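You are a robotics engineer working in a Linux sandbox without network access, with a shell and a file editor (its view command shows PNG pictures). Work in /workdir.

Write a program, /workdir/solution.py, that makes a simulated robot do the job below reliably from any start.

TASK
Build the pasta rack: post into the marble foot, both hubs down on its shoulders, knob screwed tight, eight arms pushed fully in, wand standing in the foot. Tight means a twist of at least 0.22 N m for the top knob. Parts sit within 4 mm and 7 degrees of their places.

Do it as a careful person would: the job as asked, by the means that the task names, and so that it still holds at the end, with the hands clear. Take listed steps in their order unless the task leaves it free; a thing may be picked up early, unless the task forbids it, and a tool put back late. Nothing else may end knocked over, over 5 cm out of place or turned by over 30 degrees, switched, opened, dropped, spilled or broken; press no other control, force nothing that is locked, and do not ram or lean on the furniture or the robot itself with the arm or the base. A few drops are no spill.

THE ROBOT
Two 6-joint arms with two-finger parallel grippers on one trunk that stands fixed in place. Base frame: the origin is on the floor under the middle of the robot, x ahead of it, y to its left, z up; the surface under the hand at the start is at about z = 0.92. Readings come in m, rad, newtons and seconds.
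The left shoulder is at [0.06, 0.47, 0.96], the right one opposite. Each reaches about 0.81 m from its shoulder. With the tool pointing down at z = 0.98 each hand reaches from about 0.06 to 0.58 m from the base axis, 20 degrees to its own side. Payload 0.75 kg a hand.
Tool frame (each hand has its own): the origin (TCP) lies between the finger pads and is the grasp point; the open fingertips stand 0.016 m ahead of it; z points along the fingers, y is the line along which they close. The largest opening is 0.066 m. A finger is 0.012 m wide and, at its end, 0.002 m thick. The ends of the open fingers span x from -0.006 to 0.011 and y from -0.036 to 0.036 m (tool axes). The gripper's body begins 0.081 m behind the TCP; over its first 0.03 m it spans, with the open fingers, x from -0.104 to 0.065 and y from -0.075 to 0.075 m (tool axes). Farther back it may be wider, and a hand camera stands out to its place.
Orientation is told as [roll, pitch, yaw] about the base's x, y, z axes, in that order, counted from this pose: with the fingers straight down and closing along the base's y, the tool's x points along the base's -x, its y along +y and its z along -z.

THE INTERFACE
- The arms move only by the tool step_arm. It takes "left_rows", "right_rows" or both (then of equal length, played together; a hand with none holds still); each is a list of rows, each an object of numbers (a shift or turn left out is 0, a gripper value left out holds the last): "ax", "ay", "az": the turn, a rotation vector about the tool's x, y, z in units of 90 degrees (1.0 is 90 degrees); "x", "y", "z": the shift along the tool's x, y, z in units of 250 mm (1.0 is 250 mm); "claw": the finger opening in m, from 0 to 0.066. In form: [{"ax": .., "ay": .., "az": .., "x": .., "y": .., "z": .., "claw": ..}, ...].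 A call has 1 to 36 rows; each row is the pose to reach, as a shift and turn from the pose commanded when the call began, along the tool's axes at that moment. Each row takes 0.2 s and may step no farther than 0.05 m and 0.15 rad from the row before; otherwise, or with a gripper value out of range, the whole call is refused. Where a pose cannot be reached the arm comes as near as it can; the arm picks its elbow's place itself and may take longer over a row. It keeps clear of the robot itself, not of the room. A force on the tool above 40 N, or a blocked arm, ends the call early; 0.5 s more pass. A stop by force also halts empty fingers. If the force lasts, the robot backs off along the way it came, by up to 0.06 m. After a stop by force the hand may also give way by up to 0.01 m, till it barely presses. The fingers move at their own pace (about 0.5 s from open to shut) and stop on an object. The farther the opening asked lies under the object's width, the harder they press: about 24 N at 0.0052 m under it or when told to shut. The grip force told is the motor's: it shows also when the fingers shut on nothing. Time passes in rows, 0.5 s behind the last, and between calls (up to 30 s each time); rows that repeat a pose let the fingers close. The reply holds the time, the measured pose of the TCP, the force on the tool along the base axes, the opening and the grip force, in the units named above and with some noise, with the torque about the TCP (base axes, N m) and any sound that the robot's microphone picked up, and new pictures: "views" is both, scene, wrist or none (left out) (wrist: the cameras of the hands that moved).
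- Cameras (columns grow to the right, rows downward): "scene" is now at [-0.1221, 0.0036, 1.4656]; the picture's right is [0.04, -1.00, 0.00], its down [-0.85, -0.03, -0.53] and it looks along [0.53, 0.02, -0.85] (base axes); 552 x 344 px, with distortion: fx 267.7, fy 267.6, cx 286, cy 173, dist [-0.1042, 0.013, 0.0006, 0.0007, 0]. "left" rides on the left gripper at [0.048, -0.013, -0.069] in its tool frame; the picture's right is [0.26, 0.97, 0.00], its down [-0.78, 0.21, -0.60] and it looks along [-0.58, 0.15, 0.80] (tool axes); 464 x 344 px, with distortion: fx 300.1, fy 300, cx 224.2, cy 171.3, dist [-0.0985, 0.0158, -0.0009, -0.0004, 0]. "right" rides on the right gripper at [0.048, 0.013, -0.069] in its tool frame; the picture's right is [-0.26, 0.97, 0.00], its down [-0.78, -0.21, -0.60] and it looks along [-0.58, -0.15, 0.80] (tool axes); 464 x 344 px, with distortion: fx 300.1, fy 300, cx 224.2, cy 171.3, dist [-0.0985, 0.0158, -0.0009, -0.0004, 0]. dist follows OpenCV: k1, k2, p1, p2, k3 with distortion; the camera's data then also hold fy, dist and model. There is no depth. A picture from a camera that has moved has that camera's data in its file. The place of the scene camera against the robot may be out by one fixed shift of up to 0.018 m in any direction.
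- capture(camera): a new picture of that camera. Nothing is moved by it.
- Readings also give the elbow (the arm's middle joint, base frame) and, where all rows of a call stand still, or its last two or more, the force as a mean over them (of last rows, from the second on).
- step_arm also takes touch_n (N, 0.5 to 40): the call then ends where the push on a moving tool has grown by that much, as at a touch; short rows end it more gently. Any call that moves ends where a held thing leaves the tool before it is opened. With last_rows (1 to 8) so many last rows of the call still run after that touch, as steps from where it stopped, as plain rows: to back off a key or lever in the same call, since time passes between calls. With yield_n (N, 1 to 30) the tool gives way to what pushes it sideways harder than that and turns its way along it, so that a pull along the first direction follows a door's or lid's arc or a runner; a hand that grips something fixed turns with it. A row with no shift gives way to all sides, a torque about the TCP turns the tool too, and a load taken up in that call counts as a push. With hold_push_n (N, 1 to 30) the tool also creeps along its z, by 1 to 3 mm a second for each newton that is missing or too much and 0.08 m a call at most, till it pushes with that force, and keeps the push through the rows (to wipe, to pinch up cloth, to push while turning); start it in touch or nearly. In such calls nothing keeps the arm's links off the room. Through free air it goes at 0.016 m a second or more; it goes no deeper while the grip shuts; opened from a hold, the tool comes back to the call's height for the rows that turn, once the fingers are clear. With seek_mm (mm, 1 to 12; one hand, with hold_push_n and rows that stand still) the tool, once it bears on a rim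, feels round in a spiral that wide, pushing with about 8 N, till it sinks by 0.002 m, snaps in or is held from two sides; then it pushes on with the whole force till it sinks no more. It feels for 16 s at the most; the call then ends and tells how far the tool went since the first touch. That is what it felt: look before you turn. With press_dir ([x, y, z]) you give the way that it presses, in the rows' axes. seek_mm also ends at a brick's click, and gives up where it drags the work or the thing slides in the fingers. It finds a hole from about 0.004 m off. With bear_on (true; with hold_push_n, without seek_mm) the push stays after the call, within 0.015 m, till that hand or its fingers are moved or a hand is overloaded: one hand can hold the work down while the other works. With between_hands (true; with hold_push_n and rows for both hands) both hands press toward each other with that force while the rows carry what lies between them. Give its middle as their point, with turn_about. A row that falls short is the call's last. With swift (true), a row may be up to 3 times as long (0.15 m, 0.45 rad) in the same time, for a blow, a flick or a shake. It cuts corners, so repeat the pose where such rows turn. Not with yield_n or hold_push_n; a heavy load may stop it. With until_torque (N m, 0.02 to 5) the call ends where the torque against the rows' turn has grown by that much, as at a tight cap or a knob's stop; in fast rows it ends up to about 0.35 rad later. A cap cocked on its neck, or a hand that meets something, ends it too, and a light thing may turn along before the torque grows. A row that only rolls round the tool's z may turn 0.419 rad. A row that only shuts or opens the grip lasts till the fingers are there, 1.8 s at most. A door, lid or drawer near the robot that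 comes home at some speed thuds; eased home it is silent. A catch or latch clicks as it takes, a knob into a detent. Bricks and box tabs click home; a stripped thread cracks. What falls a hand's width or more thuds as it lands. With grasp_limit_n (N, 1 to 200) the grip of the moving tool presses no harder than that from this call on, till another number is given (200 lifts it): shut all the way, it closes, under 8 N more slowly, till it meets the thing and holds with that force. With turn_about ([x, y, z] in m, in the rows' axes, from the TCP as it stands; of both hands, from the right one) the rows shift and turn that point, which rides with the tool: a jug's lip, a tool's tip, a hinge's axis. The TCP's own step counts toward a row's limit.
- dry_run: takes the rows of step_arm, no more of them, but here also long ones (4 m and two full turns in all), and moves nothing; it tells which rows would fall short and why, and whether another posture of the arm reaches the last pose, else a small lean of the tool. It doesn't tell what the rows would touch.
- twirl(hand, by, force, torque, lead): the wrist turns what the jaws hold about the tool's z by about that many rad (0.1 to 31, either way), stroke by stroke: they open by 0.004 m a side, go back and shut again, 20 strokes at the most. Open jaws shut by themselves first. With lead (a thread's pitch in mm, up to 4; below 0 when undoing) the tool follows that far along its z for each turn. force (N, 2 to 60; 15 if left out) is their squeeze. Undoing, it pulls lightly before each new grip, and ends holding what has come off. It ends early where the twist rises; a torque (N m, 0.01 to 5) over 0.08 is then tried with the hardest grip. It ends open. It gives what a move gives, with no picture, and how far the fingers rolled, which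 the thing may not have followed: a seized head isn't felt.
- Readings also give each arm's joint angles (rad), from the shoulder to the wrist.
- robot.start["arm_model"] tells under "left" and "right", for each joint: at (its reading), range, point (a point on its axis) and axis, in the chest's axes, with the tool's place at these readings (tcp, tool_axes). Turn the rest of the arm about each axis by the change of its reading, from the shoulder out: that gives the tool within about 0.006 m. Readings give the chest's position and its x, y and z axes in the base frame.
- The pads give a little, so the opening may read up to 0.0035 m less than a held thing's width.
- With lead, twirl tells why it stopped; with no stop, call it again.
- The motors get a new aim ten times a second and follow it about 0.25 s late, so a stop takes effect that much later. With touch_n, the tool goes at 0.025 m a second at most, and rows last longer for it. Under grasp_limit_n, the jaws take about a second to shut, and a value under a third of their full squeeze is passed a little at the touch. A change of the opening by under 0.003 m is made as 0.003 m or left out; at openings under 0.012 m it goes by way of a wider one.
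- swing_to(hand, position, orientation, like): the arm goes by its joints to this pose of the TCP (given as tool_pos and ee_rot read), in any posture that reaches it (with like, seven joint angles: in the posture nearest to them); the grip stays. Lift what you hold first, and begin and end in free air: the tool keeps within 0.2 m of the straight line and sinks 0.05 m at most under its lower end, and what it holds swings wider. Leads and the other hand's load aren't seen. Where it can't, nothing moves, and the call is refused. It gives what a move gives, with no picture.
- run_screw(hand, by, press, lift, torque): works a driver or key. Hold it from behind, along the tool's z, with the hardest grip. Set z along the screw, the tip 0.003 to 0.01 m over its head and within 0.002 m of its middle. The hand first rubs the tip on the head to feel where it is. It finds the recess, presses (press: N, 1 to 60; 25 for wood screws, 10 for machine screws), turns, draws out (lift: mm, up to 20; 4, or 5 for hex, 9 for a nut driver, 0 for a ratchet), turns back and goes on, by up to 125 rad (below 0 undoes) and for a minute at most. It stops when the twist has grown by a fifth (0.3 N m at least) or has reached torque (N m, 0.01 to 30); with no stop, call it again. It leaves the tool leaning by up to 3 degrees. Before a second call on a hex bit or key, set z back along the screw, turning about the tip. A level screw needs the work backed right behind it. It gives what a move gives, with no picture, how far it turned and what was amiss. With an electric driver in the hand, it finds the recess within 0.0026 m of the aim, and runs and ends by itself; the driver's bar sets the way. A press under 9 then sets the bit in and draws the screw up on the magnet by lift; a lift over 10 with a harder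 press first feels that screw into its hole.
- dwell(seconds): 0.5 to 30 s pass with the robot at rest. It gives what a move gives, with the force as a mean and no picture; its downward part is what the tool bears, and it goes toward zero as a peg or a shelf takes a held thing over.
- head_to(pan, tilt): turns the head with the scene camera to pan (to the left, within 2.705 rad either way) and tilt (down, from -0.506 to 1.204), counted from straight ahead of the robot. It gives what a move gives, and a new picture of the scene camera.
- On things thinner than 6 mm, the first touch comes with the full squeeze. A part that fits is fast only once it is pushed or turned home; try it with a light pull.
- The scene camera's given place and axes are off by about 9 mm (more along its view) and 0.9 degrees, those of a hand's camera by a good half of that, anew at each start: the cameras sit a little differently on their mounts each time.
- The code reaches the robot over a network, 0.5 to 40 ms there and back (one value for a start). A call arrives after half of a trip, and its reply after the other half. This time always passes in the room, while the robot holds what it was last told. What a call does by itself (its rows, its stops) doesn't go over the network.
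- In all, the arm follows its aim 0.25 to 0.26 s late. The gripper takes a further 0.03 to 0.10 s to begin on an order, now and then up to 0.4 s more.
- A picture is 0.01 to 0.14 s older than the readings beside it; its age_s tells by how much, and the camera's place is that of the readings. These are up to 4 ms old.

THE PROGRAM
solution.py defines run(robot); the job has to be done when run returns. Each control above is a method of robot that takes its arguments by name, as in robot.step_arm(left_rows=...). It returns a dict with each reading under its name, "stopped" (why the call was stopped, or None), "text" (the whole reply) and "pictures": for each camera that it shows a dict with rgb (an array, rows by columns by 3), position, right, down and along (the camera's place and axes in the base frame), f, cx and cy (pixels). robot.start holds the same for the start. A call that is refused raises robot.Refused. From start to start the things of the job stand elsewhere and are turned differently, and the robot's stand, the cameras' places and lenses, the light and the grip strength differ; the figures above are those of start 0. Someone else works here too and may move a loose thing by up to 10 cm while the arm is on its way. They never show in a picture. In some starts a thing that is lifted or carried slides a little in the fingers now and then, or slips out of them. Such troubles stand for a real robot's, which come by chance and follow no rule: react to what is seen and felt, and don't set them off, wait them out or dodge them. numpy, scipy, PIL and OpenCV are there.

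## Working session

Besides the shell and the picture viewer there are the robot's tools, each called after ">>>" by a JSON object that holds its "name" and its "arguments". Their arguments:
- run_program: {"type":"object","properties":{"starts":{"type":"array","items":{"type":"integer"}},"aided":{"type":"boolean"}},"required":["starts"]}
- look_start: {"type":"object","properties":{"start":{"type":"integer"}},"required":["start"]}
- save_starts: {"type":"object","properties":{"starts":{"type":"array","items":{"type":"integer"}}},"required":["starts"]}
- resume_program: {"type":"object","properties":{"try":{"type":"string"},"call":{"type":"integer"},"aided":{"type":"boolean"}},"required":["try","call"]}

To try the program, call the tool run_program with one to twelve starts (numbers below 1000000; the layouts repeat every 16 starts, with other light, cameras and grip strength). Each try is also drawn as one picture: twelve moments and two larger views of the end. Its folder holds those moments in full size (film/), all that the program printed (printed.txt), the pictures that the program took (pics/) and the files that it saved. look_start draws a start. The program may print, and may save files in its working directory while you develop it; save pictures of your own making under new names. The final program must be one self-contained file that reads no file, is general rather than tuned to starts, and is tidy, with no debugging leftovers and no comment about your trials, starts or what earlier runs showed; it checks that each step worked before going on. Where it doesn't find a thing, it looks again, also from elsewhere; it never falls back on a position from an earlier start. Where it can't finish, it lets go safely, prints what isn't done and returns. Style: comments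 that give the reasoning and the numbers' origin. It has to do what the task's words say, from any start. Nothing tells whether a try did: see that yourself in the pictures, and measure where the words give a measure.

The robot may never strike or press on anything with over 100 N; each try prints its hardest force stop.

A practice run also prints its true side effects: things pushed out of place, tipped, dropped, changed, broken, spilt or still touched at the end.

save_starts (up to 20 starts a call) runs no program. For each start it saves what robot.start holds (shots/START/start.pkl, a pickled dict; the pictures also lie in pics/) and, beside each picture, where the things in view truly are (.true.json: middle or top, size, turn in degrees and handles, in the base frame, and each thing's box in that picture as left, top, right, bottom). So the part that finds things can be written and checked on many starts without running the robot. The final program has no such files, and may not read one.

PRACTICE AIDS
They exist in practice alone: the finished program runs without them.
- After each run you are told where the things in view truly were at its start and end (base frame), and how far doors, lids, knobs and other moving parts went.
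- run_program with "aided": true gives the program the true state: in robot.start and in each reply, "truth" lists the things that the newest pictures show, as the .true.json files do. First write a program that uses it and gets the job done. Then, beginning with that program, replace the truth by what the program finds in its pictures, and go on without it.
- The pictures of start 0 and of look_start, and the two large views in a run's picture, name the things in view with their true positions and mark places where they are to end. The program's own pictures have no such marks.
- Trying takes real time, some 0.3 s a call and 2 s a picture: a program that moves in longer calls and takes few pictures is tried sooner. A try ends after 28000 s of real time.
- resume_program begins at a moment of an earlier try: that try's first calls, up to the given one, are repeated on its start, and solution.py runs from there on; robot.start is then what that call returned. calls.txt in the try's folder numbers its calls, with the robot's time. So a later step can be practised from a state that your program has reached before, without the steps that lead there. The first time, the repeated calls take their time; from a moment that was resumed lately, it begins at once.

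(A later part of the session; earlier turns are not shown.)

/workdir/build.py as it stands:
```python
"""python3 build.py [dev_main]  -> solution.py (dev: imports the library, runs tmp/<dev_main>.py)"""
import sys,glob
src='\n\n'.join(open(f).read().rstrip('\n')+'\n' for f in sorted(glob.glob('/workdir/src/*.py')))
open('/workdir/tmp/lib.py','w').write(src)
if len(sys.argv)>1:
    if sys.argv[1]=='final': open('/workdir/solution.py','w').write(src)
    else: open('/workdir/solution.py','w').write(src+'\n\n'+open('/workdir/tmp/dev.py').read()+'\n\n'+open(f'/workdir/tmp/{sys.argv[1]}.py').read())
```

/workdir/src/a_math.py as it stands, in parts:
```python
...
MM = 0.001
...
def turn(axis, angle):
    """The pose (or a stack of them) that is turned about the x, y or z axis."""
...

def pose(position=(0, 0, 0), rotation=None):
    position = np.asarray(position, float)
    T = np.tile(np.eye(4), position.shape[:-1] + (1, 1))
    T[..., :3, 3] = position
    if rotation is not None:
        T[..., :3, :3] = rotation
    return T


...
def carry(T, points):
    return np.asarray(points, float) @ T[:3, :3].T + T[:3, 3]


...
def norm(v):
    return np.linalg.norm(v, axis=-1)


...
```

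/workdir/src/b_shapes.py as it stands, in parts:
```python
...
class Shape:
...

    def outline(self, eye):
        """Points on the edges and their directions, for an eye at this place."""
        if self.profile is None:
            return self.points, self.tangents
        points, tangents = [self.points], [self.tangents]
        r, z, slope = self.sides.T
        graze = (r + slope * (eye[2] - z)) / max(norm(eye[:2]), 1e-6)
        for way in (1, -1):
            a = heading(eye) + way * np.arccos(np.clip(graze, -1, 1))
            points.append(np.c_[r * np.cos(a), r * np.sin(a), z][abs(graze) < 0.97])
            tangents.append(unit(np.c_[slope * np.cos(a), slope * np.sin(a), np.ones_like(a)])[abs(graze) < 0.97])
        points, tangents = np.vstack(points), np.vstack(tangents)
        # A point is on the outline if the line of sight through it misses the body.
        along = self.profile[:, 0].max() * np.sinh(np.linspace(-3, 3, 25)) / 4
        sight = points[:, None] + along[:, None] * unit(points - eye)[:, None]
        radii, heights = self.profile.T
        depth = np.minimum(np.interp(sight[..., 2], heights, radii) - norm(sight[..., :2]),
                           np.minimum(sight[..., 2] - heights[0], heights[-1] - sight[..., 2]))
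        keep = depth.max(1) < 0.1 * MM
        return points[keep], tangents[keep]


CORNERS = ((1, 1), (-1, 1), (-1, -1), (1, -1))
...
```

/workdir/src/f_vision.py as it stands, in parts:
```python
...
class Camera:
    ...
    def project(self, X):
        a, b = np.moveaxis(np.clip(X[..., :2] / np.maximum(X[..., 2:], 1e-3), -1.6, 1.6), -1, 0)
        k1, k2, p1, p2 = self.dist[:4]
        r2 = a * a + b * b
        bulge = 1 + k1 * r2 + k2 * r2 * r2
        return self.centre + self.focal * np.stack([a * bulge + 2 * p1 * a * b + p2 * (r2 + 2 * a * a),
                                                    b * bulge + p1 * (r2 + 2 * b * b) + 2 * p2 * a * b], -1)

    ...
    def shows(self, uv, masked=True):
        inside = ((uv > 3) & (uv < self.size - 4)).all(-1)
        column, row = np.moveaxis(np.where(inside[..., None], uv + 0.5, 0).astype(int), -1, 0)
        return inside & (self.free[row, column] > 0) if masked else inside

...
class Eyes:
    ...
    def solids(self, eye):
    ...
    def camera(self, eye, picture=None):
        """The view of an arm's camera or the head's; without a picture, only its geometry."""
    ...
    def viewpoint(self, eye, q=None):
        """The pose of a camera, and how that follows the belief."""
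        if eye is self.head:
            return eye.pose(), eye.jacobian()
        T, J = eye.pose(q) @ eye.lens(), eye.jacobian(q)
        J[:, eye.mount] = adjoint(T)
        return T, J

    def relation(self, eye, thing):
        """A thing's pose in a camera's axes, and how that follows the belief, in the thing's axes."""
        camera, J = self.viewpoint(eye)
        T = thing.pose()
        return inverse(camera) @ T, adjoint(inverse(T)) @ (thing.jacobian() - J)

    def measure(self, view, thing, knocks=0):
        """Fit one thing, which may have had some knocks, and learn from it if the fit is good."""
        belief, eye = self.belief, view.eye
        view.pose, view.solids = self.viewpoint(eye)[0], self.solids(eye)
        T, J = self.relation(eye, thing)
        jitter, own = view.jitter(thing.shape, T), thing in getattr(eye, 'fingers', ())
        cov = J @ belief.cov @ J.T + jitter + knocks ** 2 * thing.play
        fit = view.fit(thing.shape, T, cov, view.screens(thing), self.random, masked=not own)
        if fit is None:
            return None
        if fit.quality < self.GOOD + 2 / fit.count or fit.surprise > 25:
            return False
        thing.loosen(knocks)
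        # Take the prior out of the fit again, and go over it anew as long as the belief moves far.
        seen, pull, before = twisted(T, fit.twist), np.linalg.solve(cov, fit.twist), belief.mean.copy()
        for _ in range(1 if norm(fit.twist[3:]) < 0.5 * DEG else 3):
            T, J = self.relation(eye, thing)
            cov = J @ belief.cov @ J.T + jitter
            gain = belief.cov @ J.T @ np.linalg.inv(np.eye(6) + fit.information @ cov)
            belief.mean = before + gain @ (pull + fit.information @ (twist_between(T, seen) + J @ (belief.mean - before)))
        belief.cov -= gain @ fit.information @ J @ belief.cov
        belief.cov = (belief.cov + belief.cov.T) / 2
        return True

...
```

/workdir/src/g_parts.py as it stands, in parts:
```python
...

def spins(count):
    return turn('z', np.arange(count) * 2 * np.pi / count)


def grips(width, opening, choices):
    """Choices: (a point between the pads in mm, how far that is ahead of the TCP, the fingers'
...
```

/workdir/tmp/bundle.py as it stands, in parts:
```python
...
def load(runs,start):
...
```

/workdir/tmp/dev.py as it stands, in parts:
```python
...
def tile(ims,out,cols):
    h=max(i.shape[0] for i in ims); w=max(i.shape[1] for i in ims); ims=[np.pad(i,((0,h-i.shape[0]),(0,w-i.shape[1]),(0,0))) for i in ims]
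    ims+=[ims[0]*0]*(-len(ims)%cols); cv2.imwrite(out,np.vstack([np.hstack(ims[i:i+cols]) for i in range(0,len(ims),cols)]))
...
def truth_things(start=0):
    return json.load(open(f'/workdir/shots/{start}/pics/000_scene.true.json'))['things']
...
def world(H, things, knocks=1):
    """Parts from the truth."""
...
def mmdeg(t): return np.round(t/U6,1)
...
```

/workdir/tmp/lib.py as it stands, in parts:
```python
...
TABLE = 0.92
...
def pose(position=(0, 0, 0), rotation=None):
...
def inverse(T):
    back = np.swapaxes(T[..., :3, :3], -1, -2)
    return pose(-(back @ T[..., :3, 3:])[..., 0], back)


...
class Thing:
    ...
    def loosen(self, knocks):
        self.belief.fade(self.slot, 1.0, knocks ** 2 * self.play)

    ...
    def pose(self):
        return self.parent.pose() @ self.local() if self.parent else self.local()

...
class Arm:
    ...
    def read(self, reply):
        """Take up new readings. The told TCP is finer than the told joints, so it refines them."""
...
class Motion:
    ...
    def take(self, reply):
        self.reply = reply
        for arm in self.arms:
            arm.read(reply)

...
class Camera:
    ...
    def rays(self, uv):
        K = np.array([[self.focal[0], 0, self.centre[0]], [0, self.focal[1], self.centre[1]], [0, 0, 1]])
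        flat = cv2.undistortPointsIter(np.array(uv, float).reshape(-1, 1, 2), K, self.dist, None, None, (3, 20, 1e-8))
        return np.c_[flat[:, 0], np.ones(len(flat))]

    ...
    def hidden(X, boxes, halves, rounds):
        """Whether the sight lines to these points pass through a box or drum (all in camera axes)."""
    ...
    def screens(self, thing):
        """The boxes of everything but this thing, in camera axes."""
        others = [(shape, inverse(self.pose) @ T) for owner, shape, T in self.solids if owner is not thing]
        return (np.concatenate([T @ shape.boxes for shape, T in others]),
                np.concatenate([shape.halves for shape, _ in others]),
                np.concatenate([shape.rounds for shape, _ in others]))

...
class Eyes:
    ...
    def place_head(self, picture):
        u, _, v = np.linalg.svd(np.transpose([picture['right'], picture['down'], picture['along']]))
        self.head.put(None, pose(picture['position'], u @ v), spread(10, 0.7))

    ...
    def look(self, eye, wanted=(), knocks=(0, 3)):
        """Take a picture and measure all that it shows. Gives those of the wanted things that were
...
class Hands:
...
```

View /workdir/tmp/s1.png

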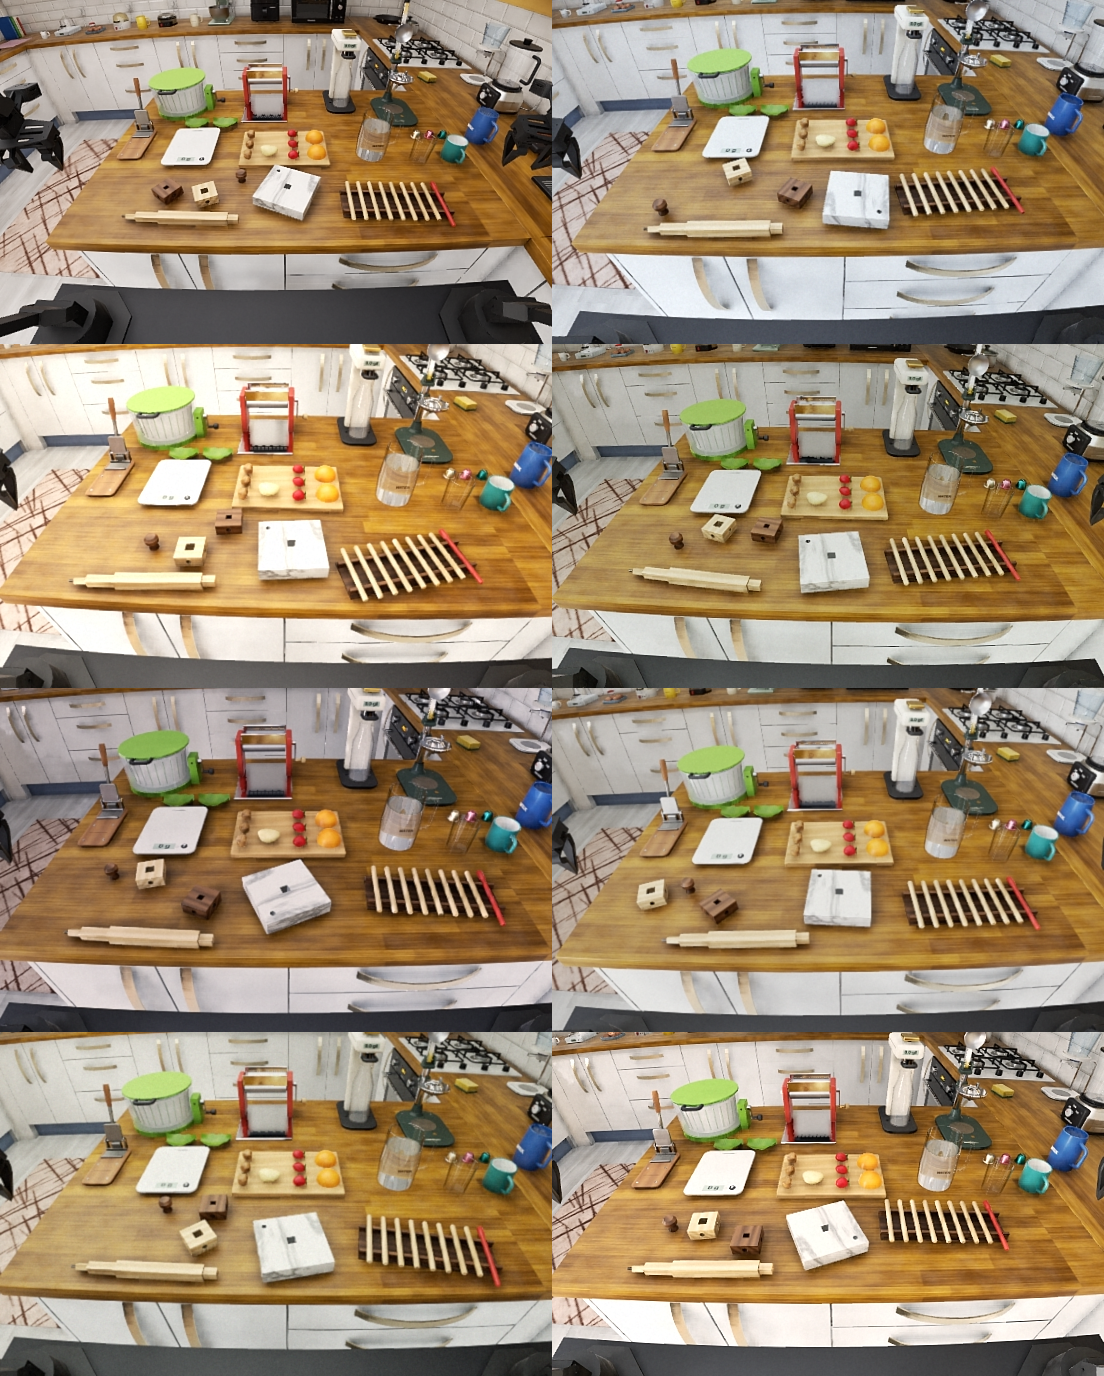

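```bash
cd /workdir && python3 build.py && cat > tmp/off.py <<'E'
"""Offline replay helpers."""
import sys; sys.path.insert(0,'/workdir/tmp')
exec(open('/workdir/tmp/lib.py').read()); exec(open('/workdir/tmp/dev.py').read())
class Replay:
    def __init__(s,start): s.start=start; s.next=None
    def capture(s,camera): return s.next
def scenes():
    for s in range(17,25):
        st,views=pickle.load(open(f'/workdir/runs/019_start{s}/survey.pkl','rb'))
        yield s,st,views,views[0][1]['truth']
    for s in range(16):
        st=pickle.load(open(f'/workdir/shots/{s}/start.pkl','rb'))
        yield s,st,[('scene',st)],truth_things(s)
E
cat > tmp/o2.py <<'E'
exec(open('/workdir/tmp/off.py').read())
S={}
for s,st,views,truth in scenes():
    R=Replay(st); H=Hands(R); w=world(H,truth,0.5); E=H.eyes; r=views[0][1]; H.motion.take(r); E.place_head(r['pictures']['scene']); R.next=r
    seen=E.look(E.head,[w.foot,w.post,w.pale,w.dark,w.knob,w.wand]+w.rods,(0,))
    v=E.view; uv=np.mgrid[:v.size[0],:v.size[1]].reshape(2,-1).T; rays=v.rays(uv); L=np.log(v.image+8)[uv[:,1],uv[:,0]]
    d=rays@v.pose[:3,:3].T; P=v.pose[:3,3]+d*((TABLE-v.pose[2,3])/d[:,2])[:,None]
    tab=(P[:,0]>0.26)&(P[:,0]<0.55)&(abs(P[:,1])<0.5)&(d[:,2]<0); t=np.median(L[tab],0)
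    print(s,len(seen),mmdeg(H.belief.mean[E.head.slot]),'table',np.exp(t)-8,round(v.focal[0]))
    free=tab.copy()
    for th in H.things:
        T=inverse(v.pose)@th.pose(); m=v.hidden(rays*3,T@th.shape.boxes,th.shape.halves,th.shape.rounds); free&=~m
        if th is w.rest: m&=~v.hidden(rays*3,*v.screens(th))
        m=cv2.erode(m.reshape(v.size[0],v.size[1]).astype(np.uint8),np.ones((2,2))).ravel()>0
        m[m]=~v.hidden(rays[m]*(T[2,3]-0.1),*v.screens(th))
        S.setdefault(th.name[:3] if 'rod' in th.name else th.name,{}).setdefault(s,[]).append(L[m]-t)
    S.setdefault('table',{})[s]=[(L[free]-t)[::10]]
pickle.dump(S,open('tmp/col.pkl','wb'))
for n,d in S.items():
    f=lambda x:np.c_[x[:,1],x[:,0]-x[:,1],x[:,2]-x[:,1]]
    med=np.array([np.median(f(np.vstack(x)),0) for x in d.values() if len(np.vstack(x))]); al=f(np.vstack([np.vstack(x) for x in d.values()]))
    print(n,'med',med.mean(0),'range',med.min(0),med.max(0),'p10',np.percentile(al,10,0),'p90',np.percentile(al,90,0))
E
python3 tmp/o2.py
```

```text
17 14 [  2.1  13.8 -15.9  -0.5   0.4   0.6] table [169.67 124.85  79.81] 269
18 14 [-21.6   0.2  23.2  -0.5   0.5   0.4] table [164.92 131.49  92.59] 304
19 14 [ 9.4  5.3  8.  -1.1 -0.7 -0.9] table [209.25 160.54 101.63] 320
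20 14 [  9.3  10.3 -11.1   0.6   0.1  -1. ] table [159.15 121.51  66.23] 314
21 14 [ -2.    4.2 -10.2  -0.6  -0.2   0.2] table [138.33  95.07  53.2 ] 337
22 14 [-1.8 -4.2 -8.5  0.4  0.   0.7] table [164.67 123.95  73.35] 318
23 14 [-0.9 11.2 -2.9 -1.  -0.2 -0.1] table [175.16 138.68  87.57] 328
24 14 [14.4  7.3 15.9 -1.1  0.4  0.4] table [181.53 130.68  71.16] 311
0 14 [ 1.6  5.5  7.9 -0.8 -0.2 -1.1] table [141.47 100.92  56.08] 268
1 14 [ -7.8  19.1 -15.1  -1.1  -0.5  -0.5] table [137.62  99.75  57.71] 295
2 14 [14.7  0.4 -2.7 -0.1 -0.1  0.8] table [153.02 112.88  66.14] 280
3 14 [-4.3  9.5 11.4 -0.  -0.6 -0.2] table [134.61  96.55  53.5 ] 331
4 14 [ 2.1  4.1 17.9 -0.7  0.7  0.7] table [165.64 121.04  70.98] 300
5 14 [-13.1   1.4   1.2  -0.4   0.3  -0.3] table [131.38  95.3   48.9 ] 295
6 14 [ 8.   6.4 -1.9 -0.  -0.   0. ] table [140.14 107.11  65.69] 280
7 14 [ 11.7   8.8 -12.4  -0.    0.4   0.5] table [162.78 135.64  86.01] 313
8 14 [11.5 -4.9 -0.3 -0.   0.1 -0.3] table [165.01 121.41  75.62] 336
9 14 [  8.7   4.8 -24.1  -1.   -0.4   0.1] table [157.97 115.29  74.32] 266
10 14 [  4.6 -12.8  -3.6   0.8   0.6  -0.6] table [170.26 135.78  91.12] 298
11 14 [-14.8  -1.7   2.7  -0.2  -0.1   0.7] table [178.99 152.25 110.91] 318
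12 14 [-4.2  9.9  3.7 -0.1  0.1  0.5] table [148.05 112.28  68.81] 331
13 14 [ 8.2  5.6  1.2 -0.2 -0.8 -1.4] table [165.88 121.17  76.18] 322
14 14 [ 3.8 -3.5  0.9  0.5  0.2 -0.2] table [153.92 125.53  88.32] 336
15 14 [-14.8   0.3   1.5  -0.4  -0.6  -0.7] table [125.21  87.92  47.28] 307
foot med [ 0.62 -0.27  0.45] range [ 0.44 -0.33  0.32] [ 0.81 -0.18  0.59] p10 [ 0.28 -0.32  0.33] p90 [ 0.77 -0.21  0.53]
post med [ 0.5  -0.18  0.26] range [ 0.28 -0.23  0.13] [ 0.75 -0.1   0.37] p10 [ 0.04 -0.24  0.04] p90 [ 0.68 -0.06  0.36]
pale hub med [ 0.46 -0.18  0.26] range [ 0.29 -0.23  0.19] [ 0.72 -0.12  0.38] p10 [-0.31 -0.24 -0.03] p90 [ 0.68 -0.01  0.36]
dark hub med [-0.16  0.    0.2 ] range [-0.52 -0.03  0.12] [-0.05  0.08  0.31] p10 [-1.33 -0.04 -0.3 ] p90 [0.05 0.29 0.29]
rod med [ 0.48 -0.17  0.25] range [ 0.33 -0.22  0.14] [ 0.65 -0.11  0.36] p10 [ 0.29 -0.22  0.14] p90 [ 0.64 -0.11  0.35]
wand med [-0.42  0.59  0.33] range [-0.54  0.51  0.22] [-0.29  0.68  0.46] p10 [-0.61  0.5   0.16] p90 [-0.25  0.68  0.43]
knob med [-0.46  0.08  0.07] range [-0.61  0.   -0.03] [-0.26  0.15  0.23] p10 [-1.37 -0.04 -0.29] p90 [0.02 0.29 0.27]
rest med [-1.13  0.1   0.04] range [-1.25  0.05 -0.05] [-1.03  0.15  0.15] p10 [-1.84 -0.02 -0.19] p90 [-0.45  0.32  0.2 ]
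table med [-0.05  0.01 -0.07] range [-0.07 -0.   -0.12] [-0.02  0.02 -0.03] p10 [-0.48 -0.06 -0.49] p90 [0.19 0.13 0.09]
```

```bash
cd /workdir && cat > tmp/o3.py <<'E'
exec(open('/workdir/tmp/off.py').read())
ims=[]
for s,st,views,truth in scenes():
    if s not in (17,19,21): continue
    for k in (0,3,8):
        cam,r=views[k]; rgb=r['pictures'][cam]['rgb']; im=cv2.GaussianBlur(rgb.astype(np.float32),(0,0),0.8); L=np.log(im+8)
        h,w=L.shape[:2]; t=np.median(L[h//3:int(h*.7)].reshape(-1,3),0); D=L-t
        f=[D[...,2]-2*D[...,1], D[...,2]-D[...,0]+0.0*D[...,1], D[...,1]-D[...,0]]
        row=[rgb[...,::-1]]+[cv2.cvtColor(np.clip(128+x*k,0,255).astype(np.uint8),cv2.COLOR_GRAY2BGR) for x,k in zip(f,(160,160,400))]
        ims+=[cv2.resize(x,(400,270),interpolation=cv2.INTER_AREA) for x in row]
tile(ims[:24],'tmp/s1.png',4)
E
python3 tmp/o3.py
```

```text
(no output)
```

View /workdir/tmp/s1.png

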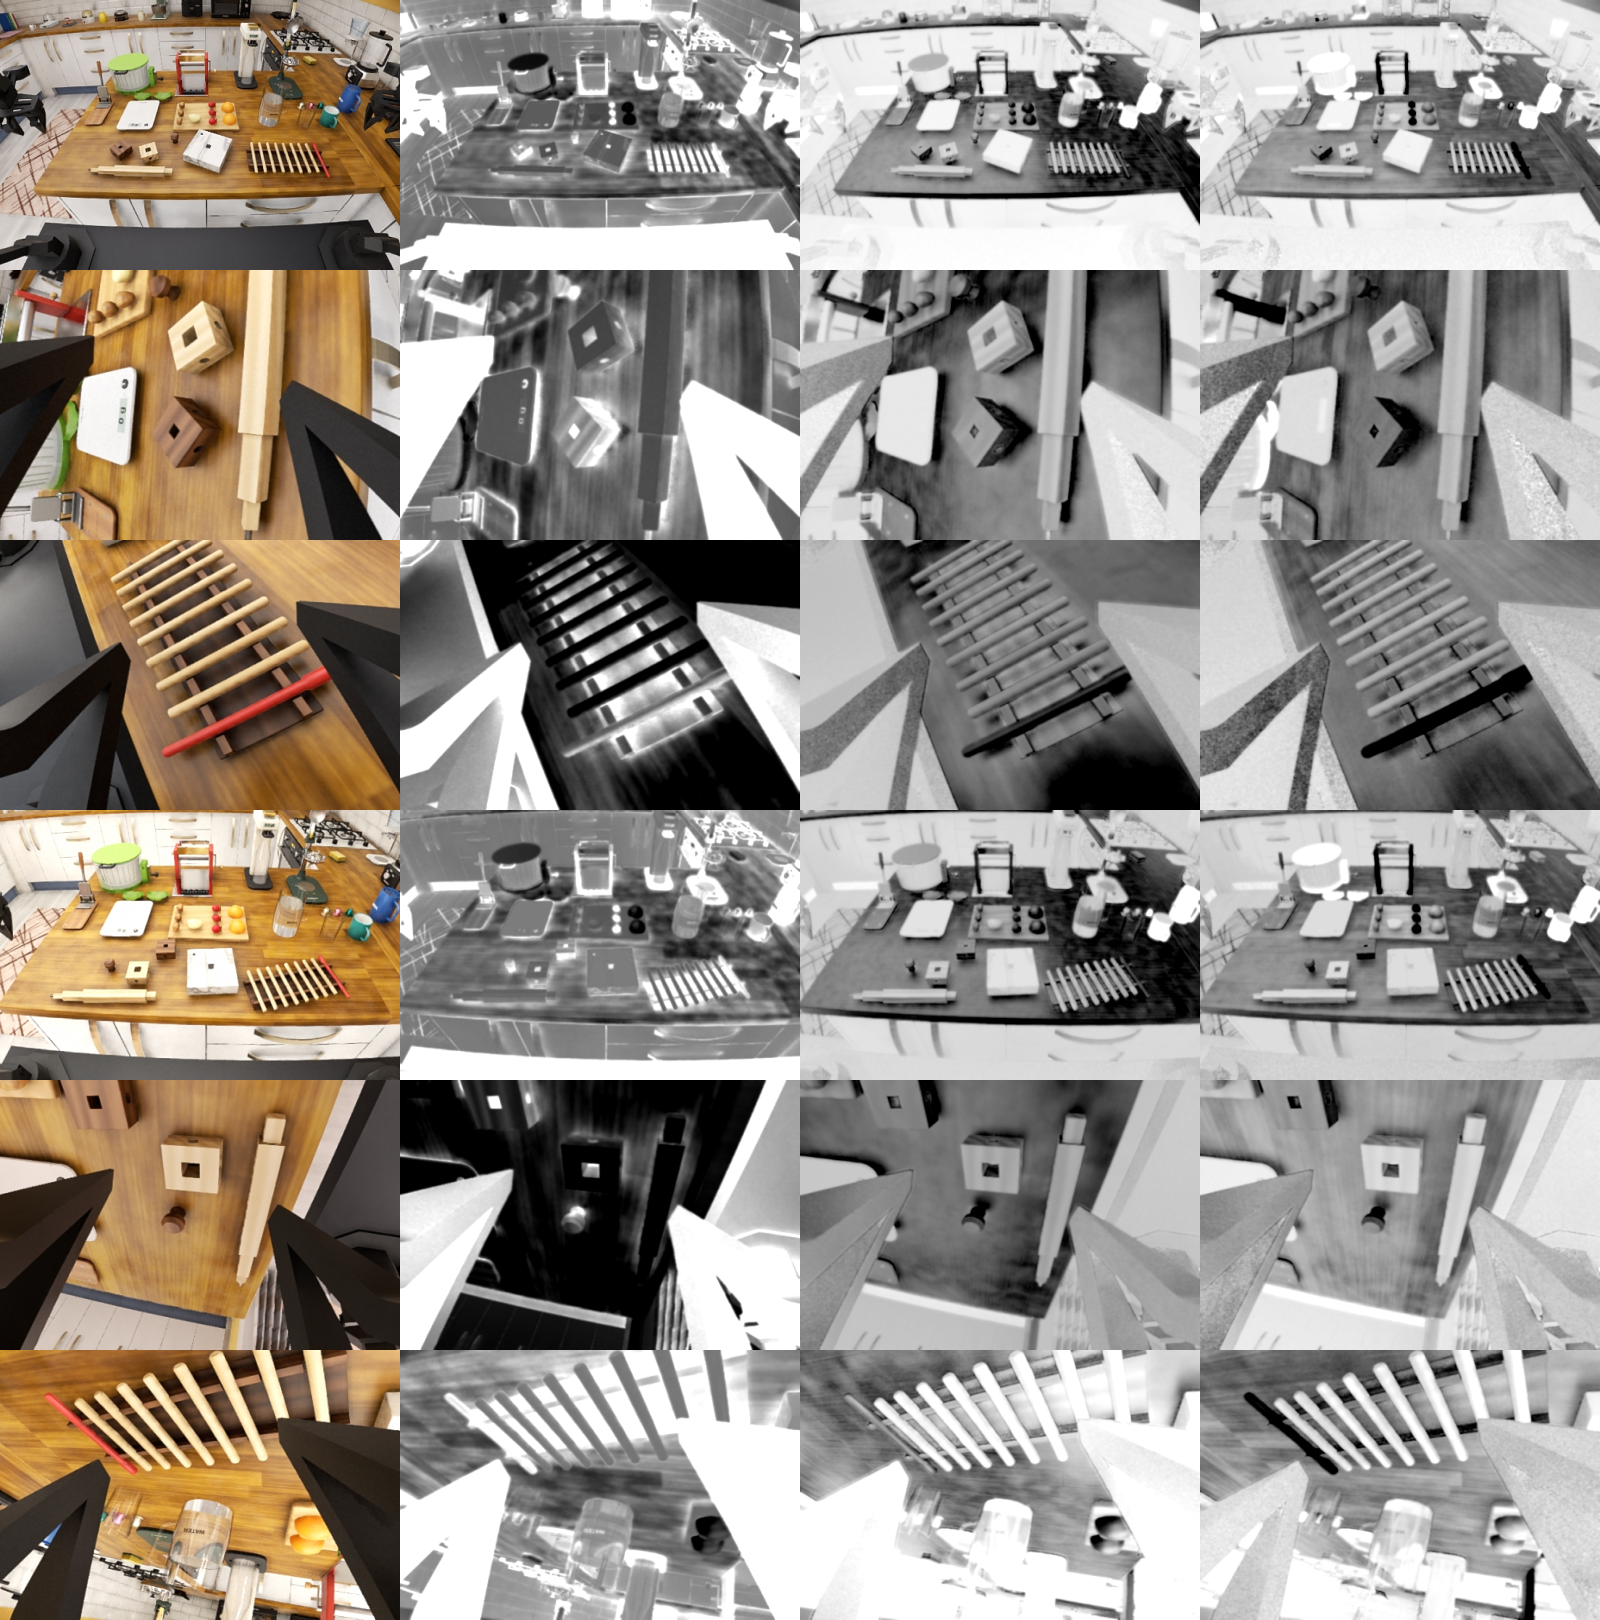

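```bash
cd /workdir && python3 - <<'E'
import re
p='src/f_vision.py'; s=open(p).read()
old=s[s.index("    def measure(self, view, thing, knocks=0):"):s.index("        thing.loosen(knocks)\n")]
new='''    def match(self, view, thing, knocks=0):
        """Fit a thing that may have had some knocks. Gives the fit (or None), the pose in the
        camera's axes that it started from, and that pose's doubt."""
        view.pose, view.solids = self.viewpoint(view.eye)[0], self.solids(view.eye)
        T, J = self.relation(view.eye, thing)
        cov = J @ self.belief.cov @ J.T + view.jitter(thing.shape, T) + knocks ** 2 * thing.play
        own = thing in getattr(view.eye, 'fingers', ())
        return view.fit(thing.shape, T, cov, view.screens(thing), self.random, masked=not own), T, cov

    def measure(self, view, thing, knocks=0):
        """Learn from a thing's fit if that is good. Gives whether it is; None if it is out of sight."""
        belief, eye = self.belief, view.eye
        fit, T, cov = self.match(view, thing, knocks)
        if fit is None:
            return None
        if fit.quality < self.GOOD + 2 / fit.count or fit.surprise > 25:
            return False
        jitter = view.jitter(thing.shape, T)
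'''
s=s.replace(old,new)
open(p,'w').write(s)
E
cat > src/g_finding.py <<'E'
# ---------------------------------------------------------------------------------------------
# Finding. Colour proposes places on the table; the fit of the edges decides between them.
# ---------------------------------------------------------------------------------------------

def ramp(value, low, high):
    return np.clip((value - low) / (high - low), 0, 1)


class Plan:
    """A picture as a map of the table, in cells of 3 mm, as far as the arms reach."""
    CELL = 3 * MM
    GRID = np.stack(np.meshgrid(np.arange(0.23, 0.68, CELL), np.arange(-0.72, 0.72, CELL), indexing='ij'), -1)

    def __init__(self, view):
        self.view = view
        uv, shown = self.pixels(TABLE)
        logs = np.log(view.image + 8)
        near = shown & (self.GRID[..., 0] > 0.26) & (self.GRID[..., 0] < 0.55) & (abs(self.GRID[..., 1]) < 0.55)
        table = cv2.remap(logs, uv, None, cv2.INTER_LINEAR)[near if near.any() else shown]
        # Told as ratios to the orange table's, colours hardly change with exposure and colour cast.
        red, green, blue = np.moveaxis(logs - np.median(table, 0), -1, 0)
        self.stuffs = {'marble': ramp(blue - red, 0.35, 0.6) * ramp(green, 0.0, 0.3),
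                       'pale': ramp(1.2 * green - red, 0.07, 0.2) * ramp(green, -0.1, 0.2),
                       'dark': ramp(blue - 2 * green, 0.12, 0.45) * ramp(blue - red, 0.55, 0.35) * ramp(red - green, 0.55, 0.4),
                       'red': ramp(red - green, 0.25, 0.45)}

    def pixels(self, height):
        X = carry(inverse(self.view.pose), np.dstack([self.GRID, np.full(self.GRID.shape[:2], height)]))
        uv = self.view.project(X)
        return uv.astype(np.float32), (X[..., 2] > 0.02) & (abs(X[..., :2]).max(-1) < 1.5 * X[..., 2]) & self.view.shows(uv)

    def outline(self, solids):
        """The pixels that these (shape, pose) cover."""
        mask = np.zeros(self.view.free.shape, np.uint8)
        for shape, T in solids:
            for corners in shape.corners(inverse(self.view.pose) @ T):
                if (corners[:, 2] > 0.02).all():
                    cv2.fillConvexPoly(mask, cv2.convexHull(np.round(self.view.project(corners) * 8).astype(np.int32)), 1, shift=3)
        return mask

    def unexplained(self, stuff, members):
        others = [(shape, T) for owner, shape, T in self.view.solids if owner not in members and getattr(owner, 'stuff', 1)]
        return self.stuffs[stuff] * (1 - cv2.dilate(self.outline(others), np.ones((3, 3))))

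    def spots(self, members, count):
        """The likeliest shifts and turns on the table for these things together: {thing: its
        pose about the origin}. Each is scored by its colour within its outline, less that round it."""
        corners = {thing: thing.shape.corners(T) for thing, T in members.items()}
        points = np.vstack([c.reshape(-1, 3) for c in corners.values()])
        low, high, radius = points[:, 2].min(), points[:, 2].max(), norm(points[:, :2]).max()
        uv, shown = self.pixels((low + high) / 2)
        maps = {stuff: cv2.remap(self.unexplained(stuff, members).astype(np.float32), uv, None, cv2.INTER_LINEAR) * shown
                for stuff in {thing.stuff for thing in members}}
        gap = int(0.4 * (high - low) / self.CELL)       # seen at a slant, its sides stand out by about this
        half = int(radius / self.CELL) + gap + 4
        best, yaws = np.full(shown.shape, -1.0), np.zeros(shown.shape)
        for yaw in np.arange(0, 2 * np.pi, 6 * MM / radius):
            score = 0
            for stuff, map_ in maps.items():
                inside = np.zeros((2 * half + 1,) * 2, np.uint8)
                for box in (box for thing in members if thing.stuff == stuff for box in corners[thing]):
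                    cells = carry(turn('z', yaw), box)[:, 1::-1] / self.CELL + half
                    cv2.fillConvexPoly(inside, cv2.convexHull(np.round(cells * 8).astype(np.int32)), 1, shift=3)
                near, far = (cv2.dilate(inside, np.ones((3, 3)), iterations=n).astype(np.float32) for n in (gap, gap + 3))
                kernel = inside / inside.sum() - (far - near) / (far - near).sum()
                score = score + cv2.filter2D(map_, -1, kernel.astype(np.float32), borderType=cv2.BORDER_CONSTANT) / len(maps)
            yaws[score > best], best = yaw, np.maximum(best, score)
        found = []
        while len(found) < count and best.max() > 0.12:
            cell = np.unravel_index(best.argmax(), best.shape)
            found.append((best[cell], pose(np.r_[self.GRID[cell], 0]) @ turn('z', yaws[cell])))
            best[norm(self.GRID - self.GRID[cell]) < 0.025] = -1
        return found

    def contrast(self, thing, T):
        """The same score in the picture itself, for a pose that has been fitted."""
        inside = self.outline([(thing.shape, T)])
        around = cv2.dilate(inside, np.ones((9, 9))) - cv2.dilate(inside, np.ones((3, 3)))
        stuff = self.unexplained(thing.stuff, [thing])
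        return np.sum(stuff * inside) / max(inside.sum(), 1) - np.sum(stuff * around) / max(around.sum(), 1)
E
git mv 2>/dev/null; mv src/g_parts.py src/h_parts.py; mv src/h_hands.py src/i_hands.py; mv src/i_fitting.py src/j_fitting.py; mv src/j_screwing.py src/k_screwing.py
python3 - <<'E'
p='/workdir/src/b_shapes.py'; s=open(p).read()
s=s.replace('''    def outline(self, eye):''','''    def corners(self, T):
        """Sixteen points round each of its boxes and drums, at the pose T."""
        square = np.repeat(CORNERS, 2, 0)
        rims = np.where(self.rounds[:, None, None], spins(8)[:, :2, 0], square)
        points = np.concatenate([np.insert(rims, 2, z, -1) for z in (-1, 1)], 1) * self.halves[:, None]
        boxes = T @ self.boxes
        return points @ np.swapaxes(boxes[:, :3, :3], 1, 2) + boxes[:, None, :3, 3]

    def outline(self, eye):''')
open(p,'w').write(s)
p='/workdir/src/h_parts.py'; s=open(p).read()
s=s.replace('''def spins(count):
    return turn('z', np.arange(count) * 2 * np.pi / count)


''','')
open(p,'w').write(s)
p='/workdir/src/a_math.py'; s=open(p).read()
s=s.replace('''def pose(position''','''def spins(count):
    return turn('z', np.arange(count) * 2 * np.pi / count)


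def pose(position''',1)
open(p,'w').write(s)
E
python3 build.py
cat > tmp/o4.py <<'E'
exec(open('/workdir/tmp/off.py').read())
ims=[]
for s,st,views,truth in scenes():
    if s not in (17,19,21,11,13): continue
    R=Replay(st); H=Hands(R); E=H.eyes; r=views[0][1]; H.motion.take(r); E.place_head(r['pictures']['scene'])
    v=E.camera(E.head,r['pictures']['scene']); P=Plan(v); uv,sh=P.pixels(0.935)
    ims.append(cv2.remap(v.raw[...,::-1],uv,None,1)[::-1,::-1])
    for k,m in P.stuffs.items():
        if k!='red': ims.append(cv2.cvtColor((cv2.remap(m.astype(np.float32),uv,None,1)*sh*255).astype(np.uint8)[::-1,::-1],cv2.COLOR_GRAY2BGR))
tile(ims,'tmp/s1.png',4)
E
python3 tmp/o4.py
```

```text
(no output)
```

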